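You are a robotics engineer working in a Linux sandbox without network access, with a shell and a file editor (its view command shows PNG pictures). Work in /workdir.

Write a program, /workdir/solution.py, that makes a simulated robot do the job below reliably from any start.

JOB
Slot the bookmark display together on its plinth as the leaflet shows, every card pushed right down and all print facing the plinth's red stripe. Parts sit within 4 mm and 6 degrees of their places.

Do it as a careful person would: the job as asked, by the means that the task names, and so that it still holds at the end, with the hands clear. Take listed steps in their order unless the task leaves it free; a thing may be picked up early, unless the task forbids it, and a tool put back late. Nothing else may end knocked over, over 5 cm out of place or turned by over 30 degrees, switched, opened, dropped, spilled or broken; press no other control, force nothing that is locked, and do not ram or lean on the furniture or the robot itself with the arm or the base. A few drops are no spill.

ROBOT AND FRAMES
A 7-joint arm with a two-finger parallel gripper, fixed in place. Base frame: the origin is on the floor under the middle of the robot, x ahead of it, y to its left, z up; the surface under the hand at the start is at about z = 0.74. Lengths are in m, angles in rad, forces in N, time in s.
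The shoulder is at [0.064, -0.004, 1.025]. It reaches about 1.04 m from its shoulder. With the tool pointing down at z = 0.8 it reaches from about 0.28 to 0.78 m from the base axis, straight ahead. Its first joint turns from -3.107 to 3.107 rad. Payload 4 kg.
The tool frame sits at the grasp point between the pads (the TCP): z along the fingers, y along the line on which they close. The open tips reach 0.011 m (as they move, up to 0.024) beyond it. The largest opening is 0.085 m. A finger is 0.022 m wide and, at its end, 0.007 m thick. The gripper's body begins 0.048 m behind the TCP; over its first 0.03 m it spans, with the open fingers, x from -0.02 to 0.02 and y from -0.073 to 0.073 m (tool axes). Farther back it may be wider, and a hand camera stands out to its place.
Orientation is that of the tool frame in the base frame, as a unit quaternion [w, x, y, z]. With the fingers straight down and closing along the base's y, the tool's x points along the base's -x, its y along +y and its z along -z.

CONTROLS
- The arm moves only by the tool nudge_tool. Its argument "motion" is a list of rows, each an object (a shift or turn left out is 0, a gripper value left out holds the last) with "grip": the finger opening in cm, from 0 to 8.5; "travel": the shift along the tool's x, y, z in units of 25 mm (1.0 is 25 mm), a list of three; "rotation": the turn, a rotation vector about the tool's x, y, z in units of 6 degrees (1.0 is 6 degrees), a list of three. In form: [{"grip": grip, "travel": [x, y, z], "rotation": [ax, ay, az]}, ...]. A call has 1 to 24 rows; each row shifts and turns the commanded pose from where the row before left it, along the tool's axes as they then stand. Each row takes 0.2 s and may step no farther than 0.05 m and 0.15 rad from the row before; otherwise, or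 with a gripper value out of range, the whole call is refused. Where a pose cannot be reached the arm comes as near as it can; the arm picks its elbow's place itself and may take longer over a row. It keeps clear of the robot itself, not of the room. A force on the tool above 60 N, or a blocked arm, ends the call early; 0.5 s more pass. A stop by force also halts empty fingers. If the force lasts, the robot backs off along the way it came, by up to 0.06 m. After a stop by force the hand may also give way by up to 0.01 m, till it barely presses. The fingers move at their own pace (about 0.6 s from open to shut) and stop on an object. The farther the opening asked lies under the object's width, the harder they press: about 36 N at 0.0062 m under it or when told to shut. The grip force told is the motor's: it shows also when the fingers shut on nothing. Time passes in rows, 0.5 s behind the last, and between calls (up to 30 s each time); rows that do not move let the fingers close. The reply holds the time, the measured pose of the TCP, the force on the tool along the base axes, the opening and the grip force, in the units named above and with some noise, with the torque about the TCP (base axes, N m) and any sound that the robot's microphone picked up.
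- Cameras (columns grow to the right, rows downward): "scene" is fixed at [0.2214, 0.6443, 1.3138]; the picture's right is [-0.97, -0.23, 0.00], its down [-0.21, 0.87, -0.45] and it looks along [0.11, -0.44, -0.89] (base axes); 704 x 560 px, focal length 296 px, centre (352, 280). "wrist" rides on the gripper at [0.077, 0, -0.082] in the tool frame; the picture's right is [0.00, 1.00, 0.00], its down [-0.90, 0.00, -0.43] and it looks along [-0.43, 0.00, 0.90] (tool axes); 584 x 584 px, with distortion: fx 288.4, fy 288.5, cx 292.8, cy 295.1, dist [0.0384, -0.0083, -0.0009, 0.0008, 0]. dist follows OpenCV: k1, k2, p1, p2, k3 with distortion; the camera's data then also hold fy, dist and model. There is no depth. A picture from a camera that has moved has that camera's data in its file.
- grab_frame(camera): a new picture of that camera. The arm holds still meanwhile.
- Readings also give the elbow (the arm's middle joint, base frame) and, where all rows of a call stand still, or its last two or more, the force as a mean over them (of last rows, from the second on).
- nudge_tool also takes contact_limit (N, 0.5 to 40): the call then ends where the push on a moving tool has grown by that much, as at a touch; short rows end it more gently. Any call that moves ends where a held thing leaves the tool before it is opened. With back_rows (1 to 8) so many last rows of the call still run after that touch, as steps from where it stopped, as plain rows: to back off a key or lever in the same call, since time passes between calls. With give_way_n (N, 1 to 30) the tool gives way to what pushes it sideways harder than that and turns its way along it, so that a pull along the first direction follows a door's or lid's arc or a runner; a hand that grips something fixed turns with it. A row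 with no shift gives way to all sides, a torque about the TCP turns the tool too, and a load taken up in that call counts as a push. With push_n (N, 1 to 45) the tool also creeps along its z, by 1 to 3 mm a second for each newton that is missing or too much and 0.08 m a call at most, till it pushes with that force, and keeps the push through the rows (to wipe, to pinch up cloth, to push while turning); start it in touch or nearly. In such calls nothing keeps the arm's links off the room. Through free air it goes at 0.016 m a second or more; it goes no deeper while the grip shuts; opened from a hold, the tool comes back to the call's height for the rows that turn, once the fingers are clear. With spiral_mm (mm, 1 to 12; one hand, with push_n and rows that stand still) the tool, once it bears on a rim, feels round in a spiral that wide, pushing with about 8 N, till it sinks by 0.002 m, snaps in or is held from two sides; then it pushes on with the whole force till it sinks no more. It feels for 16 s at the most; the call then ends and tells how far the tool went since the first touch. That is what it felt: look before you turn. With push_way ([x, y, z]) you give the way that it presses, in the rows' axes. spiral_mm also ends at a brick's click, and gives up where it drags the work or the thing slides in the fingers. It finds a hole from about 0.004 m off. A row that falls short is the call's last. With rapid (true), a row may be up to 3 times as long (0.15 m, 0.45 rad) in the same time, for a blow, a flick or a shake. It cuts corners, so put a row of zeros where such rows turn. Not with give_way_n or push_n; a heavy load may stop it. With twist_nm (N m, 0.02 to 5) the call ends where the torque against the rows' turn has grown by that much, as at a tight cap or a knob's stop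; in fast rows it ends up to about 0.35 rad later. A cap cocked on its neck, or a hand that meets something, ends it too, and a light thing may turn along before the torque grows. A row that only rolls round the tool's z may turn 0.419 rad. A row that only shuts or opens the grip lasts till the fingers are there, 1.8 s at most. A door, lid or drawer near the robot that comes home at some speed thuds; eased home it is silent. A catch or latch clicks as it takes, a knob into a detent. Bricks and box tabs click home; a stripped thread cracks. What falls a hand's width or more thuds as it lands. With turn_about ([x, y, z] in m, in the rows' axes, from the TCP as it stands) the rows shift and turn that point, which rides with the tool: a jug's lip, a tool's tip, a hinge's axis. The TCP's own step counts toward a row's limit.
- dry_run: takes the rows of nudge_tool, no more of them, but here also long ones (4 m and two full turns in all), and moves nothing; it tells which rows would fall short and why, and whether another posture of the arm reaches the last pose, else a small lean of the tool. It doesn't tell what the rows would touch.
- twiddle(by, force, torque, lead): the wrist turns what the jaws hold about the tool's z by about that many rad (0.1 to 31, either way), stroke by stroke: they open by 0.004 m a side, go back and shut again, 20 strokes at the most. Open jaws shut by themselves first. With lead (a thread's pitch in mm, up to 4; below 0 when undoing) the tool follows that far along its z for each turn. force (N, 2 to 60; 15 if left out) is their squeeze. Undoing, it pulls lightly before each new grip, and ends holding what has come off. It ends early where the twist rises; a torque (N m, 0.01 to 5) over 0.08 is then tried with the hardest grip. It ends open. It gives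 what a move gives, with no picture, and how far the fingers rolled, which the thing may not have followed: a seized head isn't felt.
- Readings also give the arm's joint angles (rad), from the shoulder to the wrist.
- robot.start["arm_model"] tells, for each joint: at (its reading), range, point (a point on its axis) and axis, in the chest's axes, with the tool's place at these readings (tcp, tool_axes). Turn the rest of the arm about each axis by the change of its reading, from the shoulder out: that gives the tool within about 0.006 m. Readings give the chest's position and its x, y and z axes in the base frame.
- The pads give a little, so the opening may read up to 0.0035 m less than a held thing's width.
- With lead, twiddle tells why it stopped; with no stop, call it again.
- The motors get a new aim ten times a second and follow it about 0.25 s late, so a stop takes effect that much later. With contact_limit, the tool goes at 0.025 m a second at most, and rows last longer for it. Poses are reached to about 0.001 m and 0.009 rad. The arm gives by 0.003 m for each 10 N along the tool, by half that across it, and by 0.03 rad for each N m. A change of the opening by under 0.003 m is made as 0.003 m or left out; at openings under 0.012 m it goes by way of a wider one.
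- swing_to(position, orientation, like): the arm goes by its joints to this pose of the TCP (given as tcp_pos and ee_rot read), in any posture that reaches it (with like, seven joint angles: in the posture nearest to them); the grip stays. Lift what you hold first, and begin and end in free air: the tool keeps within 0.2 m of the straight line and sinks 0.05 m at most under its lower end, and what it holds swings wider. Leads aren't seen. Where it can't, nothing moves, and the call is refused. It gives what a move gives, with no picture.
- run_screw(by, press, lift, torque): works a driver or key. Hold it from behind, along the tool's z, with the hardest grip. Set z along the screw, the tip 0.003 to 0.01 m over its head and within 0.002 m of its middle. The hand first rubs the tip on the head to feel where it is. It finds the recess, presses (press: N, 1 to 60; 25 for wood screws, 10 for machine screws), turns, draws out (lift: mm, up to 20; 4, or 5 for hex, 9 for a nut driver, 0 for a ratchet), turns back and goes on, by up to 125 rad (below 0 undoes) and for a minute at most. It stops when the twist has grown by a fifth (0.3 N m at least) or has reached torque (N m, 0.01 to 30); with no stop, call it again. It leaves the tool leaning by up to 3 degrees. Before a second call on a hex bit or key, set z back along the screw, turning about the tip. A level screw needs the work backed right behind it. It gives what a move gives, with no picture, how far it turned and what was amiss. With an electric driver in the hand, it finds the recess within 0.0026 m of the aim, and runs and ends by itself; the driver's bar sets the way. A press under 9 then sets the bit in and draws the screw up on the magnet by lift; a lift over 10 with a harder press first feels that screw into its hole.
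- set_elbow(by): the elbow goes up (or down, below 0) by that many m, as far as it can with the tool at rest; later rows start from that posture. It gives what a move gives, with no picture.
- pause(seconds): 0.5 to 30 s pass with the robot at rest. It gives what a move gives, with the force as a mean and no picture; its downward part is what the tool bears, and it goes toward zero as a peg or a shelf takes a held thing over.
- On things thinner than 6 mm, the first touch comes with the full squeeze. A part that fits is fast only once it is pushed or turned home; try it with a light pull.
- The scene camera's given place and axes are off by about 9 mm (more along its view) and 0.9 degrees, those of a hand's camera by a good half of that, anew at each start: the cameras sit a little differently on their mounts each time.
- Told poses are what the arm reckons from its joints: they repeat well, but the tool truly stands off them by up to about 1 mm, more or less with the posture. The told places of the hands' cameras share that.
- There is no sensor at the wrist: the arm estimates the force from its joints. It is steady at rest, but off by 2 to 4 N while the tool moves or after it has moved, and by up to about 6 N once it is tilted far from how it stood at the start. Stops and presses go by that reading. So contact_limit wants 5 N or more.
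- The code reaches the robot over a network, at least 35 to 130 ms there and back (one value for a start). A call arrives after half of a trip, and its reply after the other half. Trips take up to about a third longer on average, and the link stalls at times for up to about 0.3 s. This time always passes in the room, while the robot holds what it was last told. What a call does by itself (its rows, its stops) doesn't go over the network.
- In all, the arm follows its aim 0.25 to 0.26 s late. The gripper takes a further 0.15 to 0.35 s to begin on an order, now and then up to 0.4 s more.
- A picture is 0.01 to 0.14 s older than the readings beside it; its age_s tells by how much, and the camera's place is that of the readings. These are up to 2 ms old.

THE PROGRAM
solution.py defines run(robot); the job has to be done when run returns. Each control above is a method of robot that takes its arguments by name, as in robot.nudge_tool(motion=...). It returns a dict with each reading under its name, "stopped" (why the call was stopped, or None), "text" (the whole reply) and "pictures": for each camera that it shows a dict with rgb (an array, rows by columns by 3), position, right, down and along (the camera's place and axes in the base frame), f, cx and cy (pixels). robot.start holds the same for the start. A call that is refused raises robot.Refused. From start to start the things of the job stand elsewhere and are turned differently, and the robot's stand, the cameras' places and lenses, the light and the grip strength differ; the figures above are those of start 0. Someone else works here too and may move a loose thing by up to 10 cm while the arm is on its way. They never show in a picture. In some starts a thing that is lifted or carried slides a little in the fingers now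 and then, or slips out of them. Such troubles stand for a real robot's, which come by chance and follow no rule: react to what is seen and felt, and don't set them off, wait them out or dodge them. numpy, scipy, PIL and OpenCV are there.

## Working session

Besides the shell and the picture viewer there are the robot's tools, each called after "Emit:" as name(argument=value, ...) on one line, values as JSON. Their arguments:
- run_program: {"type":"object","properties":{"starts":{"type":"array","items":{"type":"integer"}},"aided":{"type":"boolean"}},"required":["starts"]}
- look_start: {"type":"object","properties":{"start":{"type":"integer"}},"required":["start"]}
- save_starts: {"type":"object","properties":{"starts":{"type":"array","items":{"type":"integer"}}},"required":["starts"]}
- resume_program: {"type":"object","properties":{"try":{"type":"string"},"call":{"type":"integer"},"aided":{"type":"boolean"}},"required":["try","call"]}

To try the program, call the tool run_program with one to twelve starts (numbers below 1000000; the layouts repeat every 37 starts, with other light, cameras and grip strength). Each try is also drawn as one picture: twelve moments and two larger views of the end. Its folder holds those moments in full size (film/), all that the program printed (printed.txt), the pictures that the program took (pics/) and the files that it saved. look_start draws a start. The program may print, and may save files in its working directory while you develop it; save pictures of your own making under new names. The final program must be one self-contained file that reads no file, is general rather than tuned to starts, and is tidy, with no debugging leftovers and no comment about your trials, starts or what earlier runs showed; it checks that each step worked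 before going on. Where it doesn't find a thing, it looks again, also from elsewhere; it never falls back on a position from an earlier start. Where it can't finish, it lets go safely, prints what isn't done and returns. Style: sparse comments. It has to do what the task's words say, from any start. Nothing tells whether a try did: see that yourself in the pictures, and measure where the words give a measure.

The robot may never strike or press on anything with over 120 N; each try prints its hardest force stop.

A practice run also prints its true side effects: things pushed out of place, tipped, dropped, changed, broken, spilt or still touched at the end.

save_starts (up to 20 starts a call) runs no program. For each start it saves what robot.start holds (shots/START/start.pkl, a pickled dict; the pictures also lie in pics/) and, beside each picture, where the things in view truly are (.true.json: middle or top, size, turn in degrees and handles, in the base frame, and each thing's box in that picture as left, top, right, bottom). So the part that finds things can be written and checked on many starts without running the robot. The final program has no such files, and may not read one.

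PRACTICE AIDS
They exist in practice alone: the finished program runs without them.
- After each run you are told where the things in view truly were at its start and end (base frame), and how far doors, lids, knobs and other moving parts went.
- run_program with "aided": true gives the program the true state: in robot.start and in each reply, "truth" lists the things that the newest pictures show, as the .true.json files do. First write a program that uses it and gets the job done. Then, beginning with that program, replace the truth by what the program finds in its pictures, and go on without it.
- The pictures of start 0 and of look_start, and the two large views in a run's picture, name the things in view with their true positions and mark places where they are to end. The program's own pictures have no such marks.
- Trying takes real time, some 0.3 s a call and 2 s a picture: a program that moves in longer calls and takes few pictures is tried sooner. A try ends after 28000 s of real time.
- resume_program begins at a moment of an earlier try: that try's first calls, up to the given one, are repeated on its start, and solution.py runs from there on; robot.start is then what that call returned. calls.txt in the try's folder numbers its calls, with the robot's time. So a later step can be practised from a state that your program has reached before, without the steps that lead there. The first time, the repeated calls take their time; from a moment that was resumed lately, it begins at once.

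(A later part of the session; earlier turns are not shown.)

Emit:
resume_program(try="077_start7", call=119)

```text
start 7: the program ran to its end; ended at 487 s after 84 calls; force stops 0; side effects: cd front is still touched; picture: runs/080_start7/film.png
truly, at the start (base frame, m): display plinth middle [0.373, 0.488, 0.746], turned -13.0 degrees; yellow tier card middle [0.475, 0.285, 0.781], turned -70.0 degrees; orange tier card middle [0.52, 0.301, 0.793], turned -70.0 degrees; red tier card middle [0.566, 0.318, 0.804], turned -70.0 degrees; header card middle [0.611, 0.334, 0.818], turned -70.0 degrees; side card middle [0.222, 0.596, 0.809], turned -77.0 degrees; side card middle [0.198, 0.704, 0.809], turned -77.0 degrees; divider card middle [0.2, 0.648, 0.813], turned -77.0 degrees
truly, at the end (base frame, m): display plinth middle [0.373, 0.488, 0.746], turned -13.0 degrees; yellow tier card middle [0.212, 0.596, 0.863], turned 180.0 degrees; orange tier card middle [0.521, 0.301, 0.793], turned -70.0 degrees; red tier card middle [0.566, 0.318, 0.804], turned -70.0 degrees; header card middle [0.611, 0.334, 0.818], turned -70.0 degrees; side card middle [0.433, 0.474, 0.804], turned -13.0 degrees; side card middle [0.313, 0.503, 0.804], turned -14.0 degrees; divider card middle [0.201, 0.651, 0.813], turned -79.0 degrees; grooved card holder middle [0.211, 0.652, 0.753], turned 11.0 degrees; bookmark display leaflet middle [0.632, 0.57, 0.873], turned -43.0 degrees
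076_start7 cant -5.0
pos 1.2 [27, 26, 25, 21, 1] 19s [ 0.6 -0.3]
pos -1.2 [26, 25, 24, 23, 22, 19, 2] 24s [-0.1 -0.6]
pos 2 [25, 23, 1] 11s [ 1.4 -0.2]
pos -2 [25, 25, 23, 22, 21, 18, 2] 24s [-1.3 -0.4]
push 1.2 [24, 4, 2] 10s [ 1.5 -0.4]
push -1.2 [24, 23, 22, 22, 21, 20, 20, 20, 20] 30s [ 0.1 -0. ]
push 2 [23, 22, 21, 21, 20, 20, 20, 19, 19] 30s [-0.  0.]
push -2 [22, 21, 20, 20, 20, 19, 19, 19, 18] 30s [-0.1  0. ]
```

Emit:
resume_program(try="079_start35", call=96)

```text
start 35: the program ran to its end; ended at 408 s after 62 calls; force stops 0; side effects: cd side0 is still touched; picture: runs/081_start35/film.png
truly, at the start (base frame, m): display plinth middle [0.419, 0.408, 0.746], turned 165.0 degrees; yellow tier card middle [0.548, 0.149, 0.781], turned -36.0 degrees; orange tier card middle [0.577, 0.188, 0.793], turned -36.0 degrees; red tier card middle [0.605, 0.227, 0.804], turned -36.0 degrees; header card middle [0.633, 0.266, 0.818], turned -36.0 degrees; side card middle [0.245, 0.46, 0.809], turned -45.0 degrees; side card middle [0.166, 0.537, 0.809], turned -45.0 degrees; divider card middle [0.199, 0.491, 0.813], turned -45.0 degrees; grooved card holder middle [0.591, 0.207, 0.753], turned -36.0 degrees; bookmark display leaflet middle [0.687, 0.537, 0.873], turned -39.0 degrees; grooved card holder middle [0.206, 0.499, 0.753], turned 45.0 degrees
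truly, at the end (base frame, m): display plinth middle [0.419, 0.408, 0.746], turned 165.0 degrees; yellow tier card middle [0.548, 0.149, 0.781], turned -36.0 degrees; side card middle [0.25, 0.47, 0.844], turned -44.0 degrees; side card middle [0.167, 0.542, 0.809], turned -43.0 degrees; divider card middle [0.205, 0.502, 0.813], turned -43.0 degrees; grooved card holder middle [0.213, 0.51, 0.753], turned 47.0 degrees; bookmark display leaflet middle [0.687, 0.537, 0.873], turned -39.0 degrees; grooved card holder middle [0.591, 0.207, 0.753], turned -36.0 degrees
076_start35 cant 5.0
pos 1.2 [25, 22, 0] 12s [1.4 0.7]
pos -1.2 [27, 26, 25, 25, 24, 21, -1] 23s [-1.   0.5]
pos 2 [27, 24, 1] 11s [2.8 0.2]
pos -2 [26, 24, 13, 10, 4] 16s [-1.8 -0. ]
push 1.2 [27, 7, 6] 9s [ 1.4 -0. ]
push -1.2 [27, 7, 6] 9s [-0.7  0. ]
push 2 [28, 7, 5] 10s [ 2.1 -0.2]
push -2 [27, 7, 4] 10s [-1.7  0.1]
```

Emit:
resume_program(try="076_start18", call=148)

```text
start 18: the program ran to its end; ended at 683 s after 78 calls; force stops 0; side effects: cd side0 is still touched; picture: runs/082_start18/film.png
truly, at the start (base frame, m): display plinth middle [0.344, 0.482, 0.746], turned -143.0 degrees; yellow tier card middle [0.406, 0.283, 0.781], turned -43.0 degrees; orange tier card middle [0.439, 0.318, 0.793], turned -43.0 degrees; red tier card middle [0.471, 0.354, 0.804], turned -43.0 degrees; header card middle [0.504, 0.389, 0.818], turned -43.0 degrees; side card middle [0.241, 0.609, 0.809], turned -67.0 degrees; side card middle [0.198, 0.71, 0.809], turned -67.0 degrees; divider card middle [0.21, 0.656, 0.813], turned -67.0 degrees; grooved card holder middle [0.22, 0.66, 0.753], turned 23.0 degrees
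truly, at the end (base frame, m): display plinth middle [0.323, 0.466, 0.746], turned -144.0 degrees; yellow tier card middle [0.406, 0.283, 0.781], turned -43.0 degrees; orange tier card middle [0.439, 0.318, 0.793], turned -43.0 degrees; red tier card middle [0.471, 0.354, 0.804], turned -43.0 degrees; header card middle [0.504, 0.389, 0.818], turned -43.0 degrees; side card middle [0.207, 0.595, 0.847], turned -69.0 degrees; side card middle [0.202, 0.712, 0.809], turned -69.0 degrees; divider card middle [0.214, 0.657, 0.813], turned -69.0 degrees; grooved card holder middle [0.223, 0.66, 0.753], turned 21.0 degrees; bookmark display leaflet middle [0.579, 0.672, 0.873], turned -29.0 degrees; grooved card holder middle [0.455, 0.336, 0.753], turned -43.0 degrees
076_start18 cant -5.0
pos 1.2 [28, 27, 26, 25, 23, 21, 10] 25s [ 0.6 -0.7]
pos -1.2 [25, 25, 24, 23, 22, 21, 20, 19, 20] 30s [-0.1 -0. ]
pos 2 [24, 21, 0] 11s [ 0.1 -0.6]
pos -2 [25, 23, 22, 22, 20, 19, 19, 18, 18] 30s [ 0. -0.]
push 1.2 [21, 10, 0] 10s [ 0.5 -0.4]
push -1.2 [22, 22, 21, 17, -2] 18s [-0.7 -0.1]
push 2 [21, 3, -1] 10s [ 0.9 -0.7]
push -2 [22, 21, 21, 20, 19, 15, -2] 24s [-1.4 -0.2]
```

```bash
cd /workdir; ls; wc -l src/*; cat src/e_job.py
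```

```text
dev
mk
mont.py
pics
runs
shots
solution.py
src
start0
tab.py
truth.pkl
v
  229 src/a_geom.py
  212 src/b_view.py
  216 src/c_arm.py
  156 src/d_find.py
  102 src/d_hunt.py
  265 src/d_plan.py
  541 src/e_job.py
 1721 total


PLINTH = [("plinth", np.eye(4)), ("block", pose((0, 0, -0.006), (np.pi / 2, 0, 0)))]
LEAFLET = [("leaflet", pose((0, 0, 0.003), (-28 * DEG, 0, 0)))]
HIGH = 1.04
LOOSE_CAMERA = (0.05, 0.05, 0.01, 0.02, 0.02, 0.5)
IN_GROOVE = (0.05, 0.05, 0.5 * MM, 0.005, 1e-4, 0.5)


class Unfinished(Exception):
    pass


class Dropped(Exception):
    pass


class Base:
    """Something that stands on the table, and the cards that stand in it, each with its pose in the base's frame."""

    def __init__(self, fixed, z):
        self.fixed, self.z = fixed, z
        self.cards, self.pose = {}, None

    @property
    def parts(self):
        return self.fixed + [(card.kind, local) for card, local in self.cards.items()]

    def stand_at(self, T):
        self.pose = level(T, self.z)
        for card, local in self.cards.items():
            card.pose = self.pose @ local


class Holder(Base):
    def __init__(self, *cards):
        self.grooves = [across * MM for _, across in cards]
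        super().__init__([("groove", flat_pose(0, across, 0, np.pi / 2)) for across in self.grooves], GROOVE_FLOOR)
        for (card, _), across in zip(cards, self.grooves):
            card.move_to(self, pose((0, across, -card.corners[:, 2].min())))

    def free_grooves(self):
        return [across for across in self.grooves if all(abs(local[1, 3] - across) > 0.01 for local in self.cards.values())]


class Card:
    """`base` is what it stands in, if anything, and `grip` the point by which it is held for slotting in."""

    def __init__(self, name, plinth, x, y, z, yaw, entry, grip):
        self.name, self.kind = name, name.split()[0]
        self.seat = Seat(plinth, flat_pose(x * MM, y * MM, z * MM, yaw * DEG), entry * MM)
        self.grip = np.insert(grip, 1, 0) * MM
        self.corners = SLABS[self.kind].corners
        self.parts = [(self.kind, np.eye(4))]
        self.printed = self.kind in PRINTED
        self.base = self.pose = None
        self.tried = []

    @property
    def middle(self):
        return apply(self.pose, SLABS[self.kind].middle)

    def is_at(self, T):
        return np.abs(apply(T - self.pose, self.corners)).max() < 4 * MM

    def move_to(self, base, local=None):
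        if self.base:
            del self.base.cards[self]
        self.base = base
        if base:
            base.cards[self] = local
            self.pose = None if base.pose is None else base.pose @ local


class Pinch:
    """A card between the fingers, whose place there is only reckoned."""

    match = 0.0

    def __init__(self, card):
        self.card = card

    def update(self, view):
        pass


def level(T, z):
    return flat_pose(T[0, 3], T[1, 3], z, yaw_of(T))


def top_of(solids):
    return max(apply(T, SLABS[kind].corners)[:, 2].max() for kind, T in solids if kind in SLABS)


def best_of(fits):
    return max(fits, key=lambda fit: fit.share * min(fit.count / 100, 1))


class Job:
    def __init__(self, robot):
        self.robot, self.arm = robot, Arm(robot)
        self.plinth = plinth = Base(PLINTH, PLINTH_TOP)
        self.leaflet, self.edge = Base(LEAFLET, TABLE_Z), None
        self.cards = first, second, yellow, orange, red, divider, header = (
            Card("side card 1", plinth, SIDE_X, 0, 0, 90, 11, (8, 71)),
            Card("side card 2", plinth, -SIDE_X, 0, 0, 90, 11, (8, 71)),
            Card("yellow tier", plinth, 0, ROW_Y[0], 0, 0, 60, (0, 56)),
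            Card("orange tier", plinth, 0, ROW_Y[1], 0, 0, 80, (0, 78)),
            Card("red tier", plinth, 0, ROW_Y[2], 0, 0, 101, (0, 108)),
            Card("divider", plinth, 0, 0, 0, 90, 116, (9, 114)),
            Card("header", plinth, 0, ROW_Y[3], 56, 0, 56, (0, 115)))
        self.holders = (Holder((first, -55), (second, 55), (divider, 0)),
                        Holder((yellow, -72), (orange, -24), (red, 24), (header, 72)))

    def around(self, card=None, but=None):
        """The plinth, the holders and the cards in them, less a card or a base."""
        bases = [base for base in (self.plinth, *self.holders) if base.pose is not None and base is not but]
        return [part for base in bases for part in put(base.pose, base.fixed)] + [
            (other.kind, other.pose) for base in bases for other in base.cards if other is not card]

    def room(self, card):
        return self.around(card) + (put(self.leaflet.pose, LEAFLET) if self.leaflet.pose is not None else [])

    def overview(self, azimuth):
        self.arm.go(self.arm.from_polar(min(azimuth, 100 * DEG), 0.28, 1.05, 0, 0, 35 * DEG, 0), HIGH)
        return self.arm.look()

    def crossview(self, side):
        """A view from over the plinth, to its left or right."""
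        azimuth, radius = self.arm.polar(self.plinth.pose)[:2]
        self.arm.go(self.arm.from_polar(azimuth, radius - 0.05, 1.05, side * 85 * DEG, 0, 30 * DEG, 0), HIGH)
        return self.arm.look()

    def wide_views(self):
        azimuth = self.arm.azimuth(self.plinth.pose[:3, 3])
        return [self.crossview(-1), self.overview(azimuth - 25 * DEG), self.overview(azimuth + 25 * DEG), self.crossview(1)]

    def spot_plinth(self, view):
        eye, along = view.camera[:3, 3], view.camera[:3, 2]
        centre = eye + along * (TABLE_Z - eye[2]) / along[2]
        fit = best_of(Fit([view], self.plinth.parts, guess, (0.012, 0.012, 0, 0, 0, 0.08), LOOSE_CAMERA)
                      for guess in search([view], self.plinth.parts, PLINTH_TOP, centre, 0.5))
        return fit.pose if fit.good(0.8) else None

    def scene(self):
        return View(self.robot.grab_frame(camera="scene")["pictures"]["scene"])

    def survey(self):
        """Finds the plinth, sets the hand camera right by it, and finds the holders."""
        arm = self.arm
        for turn in np.array([0, 0, -35, 35, -70, 70]) * DEG:
            seen = self.spot_plinth(self.scene())
            azimuth = arm.azimuth(seen[:3, 3]) if seen is not None else arm.azimuth(self.robot.start["tcp_pos"]) + turn
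            views = [self.overview(azimuth)]
            seen = self.spot_plinth(views[0])
            if seen is None:
                continue
            azimuth = arm.azimuth(seen[:3, 3])
            for heading, back, height in ((100, 0.04, 0.18), (0, 0.03, 0.2), (-100, 0.04, 0.18)):
                over = pointing_down((*seen[:2, 3], PLINTH_TOP + height), azimuth + heading * DEG)
                arm.go(over @ pose((-back, 0, 0)), 0.97)
                views.append(arm.look())
            for span in (0.02, 0.006):
                fits = [Fit([view], PLINTH, seen, (span, span, span, 0, 0, 0), LOOSE_CAMERA) for view in views]
                mount, seen, misfit = calibrate(views, [fit.pose for fit in fits])
                for view in views:
                    view.mount = mount
            if misfit < 0.8 and all(fit.good() for fit in fits):
                arm.mount = mount
                self.plinth.stand_at(seen)
                wide = self.wide_views()
                self.edge = table_edge([wide[0], wide[-1]], azimuth)
                return self.take_stock(views[:1] + wide)
        raise Unfinished("the plinth was not found")

    def follow(self, base, views, in_front=(), share=0.5):
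        """Measures anew where a base stands. False if it is not about there."""
        others = [*in_front, *self.around(but=base)]
        fit = fit_standing(views, base.parts, base.pose, 0.008, others)
        if not fit.good(0.5):
            share = max(share, 0.65)
            fit = best_of(fit_standing(views, base.parts, base.pose @ pose((x, y, 0)), 0.012, others)
                          for x, y in product((-0.033, -0.011, 0.011, 0.033), repeat=2))
        if fit.good(share):
            base.stand_at(fit.pose)
        return fit.good(share)

    def take_stock(self, views):
        """Finds everything that stands on the table, near its last place or else anywhere."""
        for base in (self.plinth, *self.holders, self.leaflet):
            if base.pose is not None and self.follow(base, views, share=0.6):
                continue
            if any(kind in HUES for kind, _ in base.parts):
                fit = best_of(fit_standing(views, base.parts, guess, 0.012, self.around(but=base))
                              for guess in search(views, base.parts, base.z, self.plinth.pose[:3, 3], 0.45))
                if fit.good(0.55):
                    base.stand_at(fit.pose)

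    def grasp_for(self, card):
        """The tool's pose on the card: the camera over its tall end, or else the way round that rolls the wrist less."""
        return min((pointing_down(card.grip, heading) for heading in ((0, np.pi) if card.printed else (0,))),
                   key=lambda G: max(abs(self.arm.polar(T @ G)[3]) for T in (card.pose, card.seat.pose)))

    def close_look(self, card):
        """A view of the card's face, from its printed or its more open side."""
        G = self.grasp_for(card)
        middle = card.corners.mean(0)
        top = apply(card.pose, card.corners)[:, 2].max()
        points, solids = apply(card.pose, EDGES[card.kind].points[::4]), self.around(card)

        def stand(side):
            T = card.pose @ pointing_down((middle[0], side * 0.09, 0), yaw_of(G)) @ pose((-0.025, 0, 0))
            return pointing_down((*T[:2, 3], max(top + 0.06, 0.94)), yaw_of(T))

        def hidden(T):
            eye = apply(T, (0.077, 0, -0.082))
            return np.any([SLABS[kind].blocks(apply(inv(S), points), apply(inv(S), eye))
                           for kind, S in solids if kind in SLABS], 0).mean() - 0.3 * self.arm.slack(T)

        self.arm.go(min(map(stand, (-1,) if card.printed else (-1, 1)), key=hidden), max(top_of(solids), top) + 0.085)
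        return self.arm.look()

    def locate(self, card):
        """Measures where the card stands in its groove. False if it is not there."""
        for again in (False, True):
            if again or card.pose is None:
                self.take_stock(self.wide_views())
            if card.pose is None:
                continue
            view, others = self.close_look(card), self.around(card)
            fit = best_of(Fit([view], card.parts, card.pose @ pose((along, 0, 0)), (0.012, 0.012, 0, 0.03, 0, 0.1), IN_GROOVE, others)
                          for along in (0, -0.015, 0.015))
            if fit.good(0.5):
                card.pose = level(fit.pose, card.pose[2, 3])
                return True
        if card.pose is None:
            raise Unfinished(f"the holder of the {card.name} was not found")
        return False

    def grab(self, card):
        """Shuts the fingers on the card where it stands."""
        arm = self.arm
        leans = sorted(np.ndindex(17, 31), key=lambda lean: np.hypot(4 * (lean[0] - 8), lean[1] - 15))
        for across, along in leans:
            grasp = card.pose @ self.grasp_for(card) @ pose(turn=((across - 8) * DEG, (along - 15) * DEG, 0))
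            if arm.slack(shifted(grasp, (0, 0, 0.03))) > 5 * MM:
                break
        above = arm.within_reach(shifted(grasp, 0.065 * card.pose[:3, 2]))
        arm.move(arm.raised(above, 0.94), above)
        if not fit_standing([arm.look()], card.parts, card.pose, 0, self.around(card)).good(0.25):
            return None
        if arm.move(grasp, contact_limit=8):
            arm.grip(0)
            if 0.002 < arm.reading["opening"] < 0.007:
                return Hold(arm.look(), card.kind, inv(arm.tool) @ card.pose)
            arm.grip(OPEN)
        arm.move(above)
        return None

    def still_held(self):
        if self.arm.reading["opening"] < 0.002:
            raise Dropped

    def watch(self, hold):
        self.still_held()
        view = self.arm.look()
        hold.update(view)
        if hold.match < 0.8:
            self.arm.grip(0)
            self.still_held()
        return view

    def release(self):
        self.arm.grip(OPEN)
        self.arm.move(self.arm.tool @ BACK_OFF)

    def lift(self, hold):
        """Lifts the card from its groove. If it has slid far, sets it back for a new grip."""
        start = self.arm.aim
        self.arm.move(shifted(start, (0, 0, 0.03)), step=0.015)
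        self.watch(hold)
        if hold.slide[2] < 0.014:
            return True
        self.arm.move(start, contact_limit=6)
        self.release()
        return False

    def over(self, seat, hold, height, aside=0.0):
        """The tool's pose that has the card at that height over the seat."""
        T = seat.above(height) @ pose((0, aside, 0)) @ inv(hold.card)
        return self.arm.within_reach(T, hold.card[:3, 3])

    def sight(self, card, hold, base):
        """Measures the card in the hand and the base under it. False if the base is not there."""
        view = self.watch(hold)
        return self.follow(base, [view], [(card.kind, view.tool @ hold.card)])

    def carry(self, card, hold):
        """Takes the card over its seat on the plinth. False if the plinth can't be found."""
        seat = card.seat
        clear = top_of(self.around(card)) + 0.025 - card.corners[:, 2].min()
        for _ in range(4):
            high = self.over(seat, hold, max(clear - seat.pose[2, 3], seat.entry + 0.03), 0.02)
            if not self.arm.travel(high, high[2, 3]):
                self.still_held()
                self.arm.swing(self.arm.raised(self.arm.aim, high[2, 3]))
                continue
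            if self.sight(card, hold, self.plinth):
                return True
            seen = self.spot_plinth(self.scene())
            if seen is not None:
                self.plinth.stand_at(seen)
        return False

    def press(self, hold, seat, aside):
        """Pushes the card down; where it catches, feels round for the slots."""
        arm = self.arm
        for feel in (False, True, False):
            if feel:
                line_up = self.over(seat, hold, seat.entry, aside)
                arm.move(shifted(line_up, (0, 0, arm.tool[2, 3] + 2 * MM - line_up[2, 3])), contact_limit=seat.force)
                arm.feel_down(seat.force, 2.5)
            else:
                arm.move(self.over(seat, hold, -0.009, aside), contact_limit=seat.force, step=0.006)
            self.watch(hold)
            if seat.gap(arm.tool @ hold.card) < seat.play:
                return True
        return False

    def tap(self, hold, seat, aside):
        """Lowers the card again and again, each time a little farther aside, till it finds the groove."""
        arm = self.arm
        for shift in aside + np.array([0, -0.6, 0.6, -1.2, 1.2, -1.8, 1.8, -2.4, 2.4]) * MM:
            above = self.over(seat, hold, seat.entry + 0.005, shift)
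            arm.move(above)
            arm.move(self.over(seat, hold, -0.02, shift), contact_limit=seat.force, step=0.005)
            self.still_held()
            gap = seat.gap(arm.tool @ hold.card)
            if gap < seat.play:
                return True
            seat.play = max(seat.play, gap - 0.013)
            arm.move(above)
        return False

    def insert(self, card, hold, seat):
        """Slots the card in and lets go of it. False if it won't go in."""
        for again, aside in enumerate(np.array([0, 0, 0.8, -0.8, 1.6, -1.6]) * MM):
            self.arm.move(self.over(seat, hold, seat.entry + 0.01), contact_limit=12)
            if not self.sight(card, hold, seat.base) and seat is card.seat:
                self.carry(card, hold)
                continue
            if again:
                self.arm.aim = self.arm.tool
            self.arm.move(self.over(seat, hold, seat.entry + 0.005, aside))
            if (self.press if seat is card.seat else self.tap)(hold, seat, aside):
                self.release()
                card.move_to(seat.base, seat.local)
                return True
        return False

    def seated(self, card):
        """Whether the card is seen right down in its seat, with its print toward the stripe."""
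        view = self.close_look(card)
        self.follow(self.plinth, [view])
        others = self.around(card)
        fit = Fit([view], card.parts, card.seat.pose, (0, 0, 0.012, 0, 0.06, 0),
                  (1 * MM, 0.5 * MM, 0.02, 0.01, 0.1, 0.01), others)
        if not fit.good(0.5) or card.seat.gap(fit.pose) > 2.5 * MM:
            return False
        face = apply(fit.pose, SLABS[card.kind].face(4 * MM))
        face = face[view.sees(face, others)]
        return not card.printed or sample(likeness(view, card.kind), view.project(face)).mean() > 0.08

    def fetch(self, card):
        """Takes the card from its groove to its seat on the plinth, or else back to a groove."""
        if not self.locate(card):
            return card.move_to(None)
        hold = self.grab(card)
        if hold is None or not self.lift(hold):
            return
        card.move_to(None)
        if not (self.carry(card, hold) and self.insert(card, hold, card.seat)):
            self.stand(card, hold)

    def planner(self, card):
        holders = [holder for holder in self.holders if holder.pose is not None]
        return Planner(self.arm, card, self.room(card), holders, self.edge)

    def stand(self, card, hold):
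        """Stands the held card in a groove, or failing that sets it down where it is."""
        arm, height = self.arm, top_of(self.around(card)) + 0.19
        seats = islice(self.planner(card).good_seats(hold.card), 3)
        seat = next((seat for seat, _ in seats if arm.go(self.over(seat, hold, 0.06), height)), None)
        if seat and self.insert(card, hold, seat):
            if seat.local[2, 2] < 0.99:
                card.move_to(None)
            return
        self.still_held()
        card.pose = self.set_down() @ hold.card

    def set_down(self):
        """Lowers what is held till it touches and lets go. Gives the tool's pose at the touch."""
        arm = self.arm
        arm.move(shifted(arm.aim, (0, 0, TABLE_Z - arm.aim[2, 3])), contact_limit=6)
        touch = arm.tool
        self.release()
        return touch

    def look_round(self, point):
        """Slanting views of a point from three sides."""
        arm, views = self.arm, []
        point = np.r_[point[:2] * min(1, 0.7 / np.linalg.norm(point[:2])), point[2]]
        for heading in (100, 0, -100):
            T = pointing_down(point, arm.azimuth(point) + heading * DEG, -20 * DEG) @ pose((-0.015, 0, 0))
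            arm.go(T @ pose((0, 0, (HIGH - T[2, 3]) / T[2, 2])), HIGH)
            views.append(arm.look())
        return views

    def seek(self, card):
        """Finds a loose card, and notes it if it stands in a groove or in its seat."""
        centre = card.middle
        views = self.look_round(centre)
        wide = self.wide_views()
        self.take_stock(views + wide)
        room, planner = self.room(card), self.planner(card)
        standing = [holder.pose @ groove @ pose((along, 0, 0)) @ rest for holder, groove in planner.grooves
                    for rest, _ in planner.rests for along in np.arange(-12, 13) * 6 * MM]
        for scatter, share in ((0.1, 0.72), (0.02, 0.65), (0.2, 0.65), (0.02, 0.55)):
            guesses = [card.pose, card.seat.pose, *standing]
            fit = max((Fit(views + wide, card.parts, T, (4 * MM,) * 3 + (0.03,) * 3, (0.01,) * 3 + (0.1,) * 3, room)
                       for T in hunt(views + wide, card.kind, room, centre, scatter, guesses)),
                      key=lambda fit: (fit.share - 0.45) * fit.count)
            card.pose = fit.pose
            if fit.good(share, 700) and np.linalg.norm((card.middle - centre)[:2]) < 0.08:
                break
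            centre = card.middle
            views = self.look_round(centre)
        else:
            raise Unfinished(f"the {card.name} fell and was not found")
        if card.is_at(card.seat.pose):
            card.move_to(self.plinth, card.seat.local)
        for holder, groove in planner.grooves:
            local = shifted(groove, ((inv(holder.pose) @ card.pose)[0, 3], 0, -card.corners[:, 2].min()))
            if card.is_at(holder.pose @ local) and planner.can_fetch(holder.pose @ local):
                card.move_to(holder, local)

    def drag(self, card, stops):
        """Moves the fingertips on while they press on the card. False if it isn't seen to follow."""
        before = self.arm.tool
        self.arm.move(*stops, step=0.004, push_n=10)
        expected = shifted(card.pose, apply(self.arm.tool - before, (0, 0, fingertip(0))))
        fit = Fit([self.arm.look()], card.parts, expected, (0.004, 0.012, 0.004, 0.15, 0.04, 0.1),
                  (0.004,) * 3 + (0.05,) * 3, self.room(card))
        card.pose = fit.pose
        return fit.good(0.5, 20)

    def slide(self, card):
        """Slides a card that lies flat part way over the table's edge."""
        arm, way = self.arm, self.planner(card).best_slide()
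        if way is None:
            raise Unfinished(f"the {card.name} lies where the fingers can't get round it")
        arm.grip(0)
        if arm.go(shifted(way[0], (0, 0, 0.02)), top_of(self.around(card)) + 0.1):
            arm.move(way[0], contact_limit=6, step=0.004)
            for first in range(1, len(way), 3):
                if not self.drag(card, way[first:first + 3]):
                    break
            arm.aim = arm.tool
            arm.move(shifted(arm.aim, (0, 0, 0.03)))
        arm.grip(OPEN)

    def rescue(self, card):
        """Picks up a loose card and stands it in a groove."""
        arm = self.arm
        grasp = self.planner(card).best_grasp()
        if grasp is None:
            return self.slide(card)
        planned = card.pose
        card.tried.append(planned @ grasp.approach)
        arm.grip(grasp.opening)
        if not arm.go(planned @ grasp.approach @ BACK_OFF, top_of(self.around(card)) + 0.15):
            return
        fit = Fit([arm.look()], card.parts, planned, (0,) * 6, (0.5 * MM,) * 3 + (0.005,) * 3, self.room(card))
        if fit.good(0.5):
            card.pose = fit.pose
        T = card.pose @ grasp.approach
        arm.move(T @ pose((0, 0, -0.03)), contact_limit=8) and arm.move(T, contact_limit=8, step=0.003)
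        if np.linalg.norm(arm.tool[:3, 3] - T[:3, 3]) > 4 * MM:
            arm.move(T @ BACK_OFF)
            return
        arm.grip(0)
        tipping, out = (card.pose @ inv(planned) @ stop for stop in grasp.lift)
        arm.move(*tipping)
        arm.grip(0)
        self.still_held()
        if arm.reading["opening"] > 0.007 or not arm.move(out, contact_limit=12):
            self.still_held()
            arm.move(*tipping[::-1], T)
            arm.grip(grasp.opening)
            arm.move(T @ BACK_OFF)
            return
        self.stand(card, Pinch(grasp.held))

    def place(self, card):
        for _ in range(12):
            try:
                if card.base is None:
                    self.seek(card)
                if card.base is None:
                    self.rescue(card)
                if card.base in self.holders:
                    self.fetch(card)
                if card.base is self.plinth:
                    if self.seated(card):
                        return
                    card.move_to(None)
            except Dropped:
                if card.base is None:
                    card.pose = shifted(card.pose, (self.arm.emptied_at - card.middle) * (1, 1, 0))
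                card.move_to(None)
                self.release()
        raise Unfinished(f"the {card.name} could not be slotted in")

    def stand_clear(self):
        if 0.002 < self.arm.reading["opening"] < 0.007:
            self.set_down()
        self.arm.move(self.arm.raised(self.arm.aim, HIGH), contact_limit=12)


def run(robot):
    job = Job(robot)
    to_do = list(job.cards)
    try:
        job.arm.grip(OPEN)
        job.survey()
        while to_do:
            job.place(to_do[0])
            del to_do[0]
    except (Unfinished, robot.Refused) as why:
        print(f"Not done: {why}. Still to slot in: {', '.join(card.name for card in to_do)}.")
        job.stand_clear()
```

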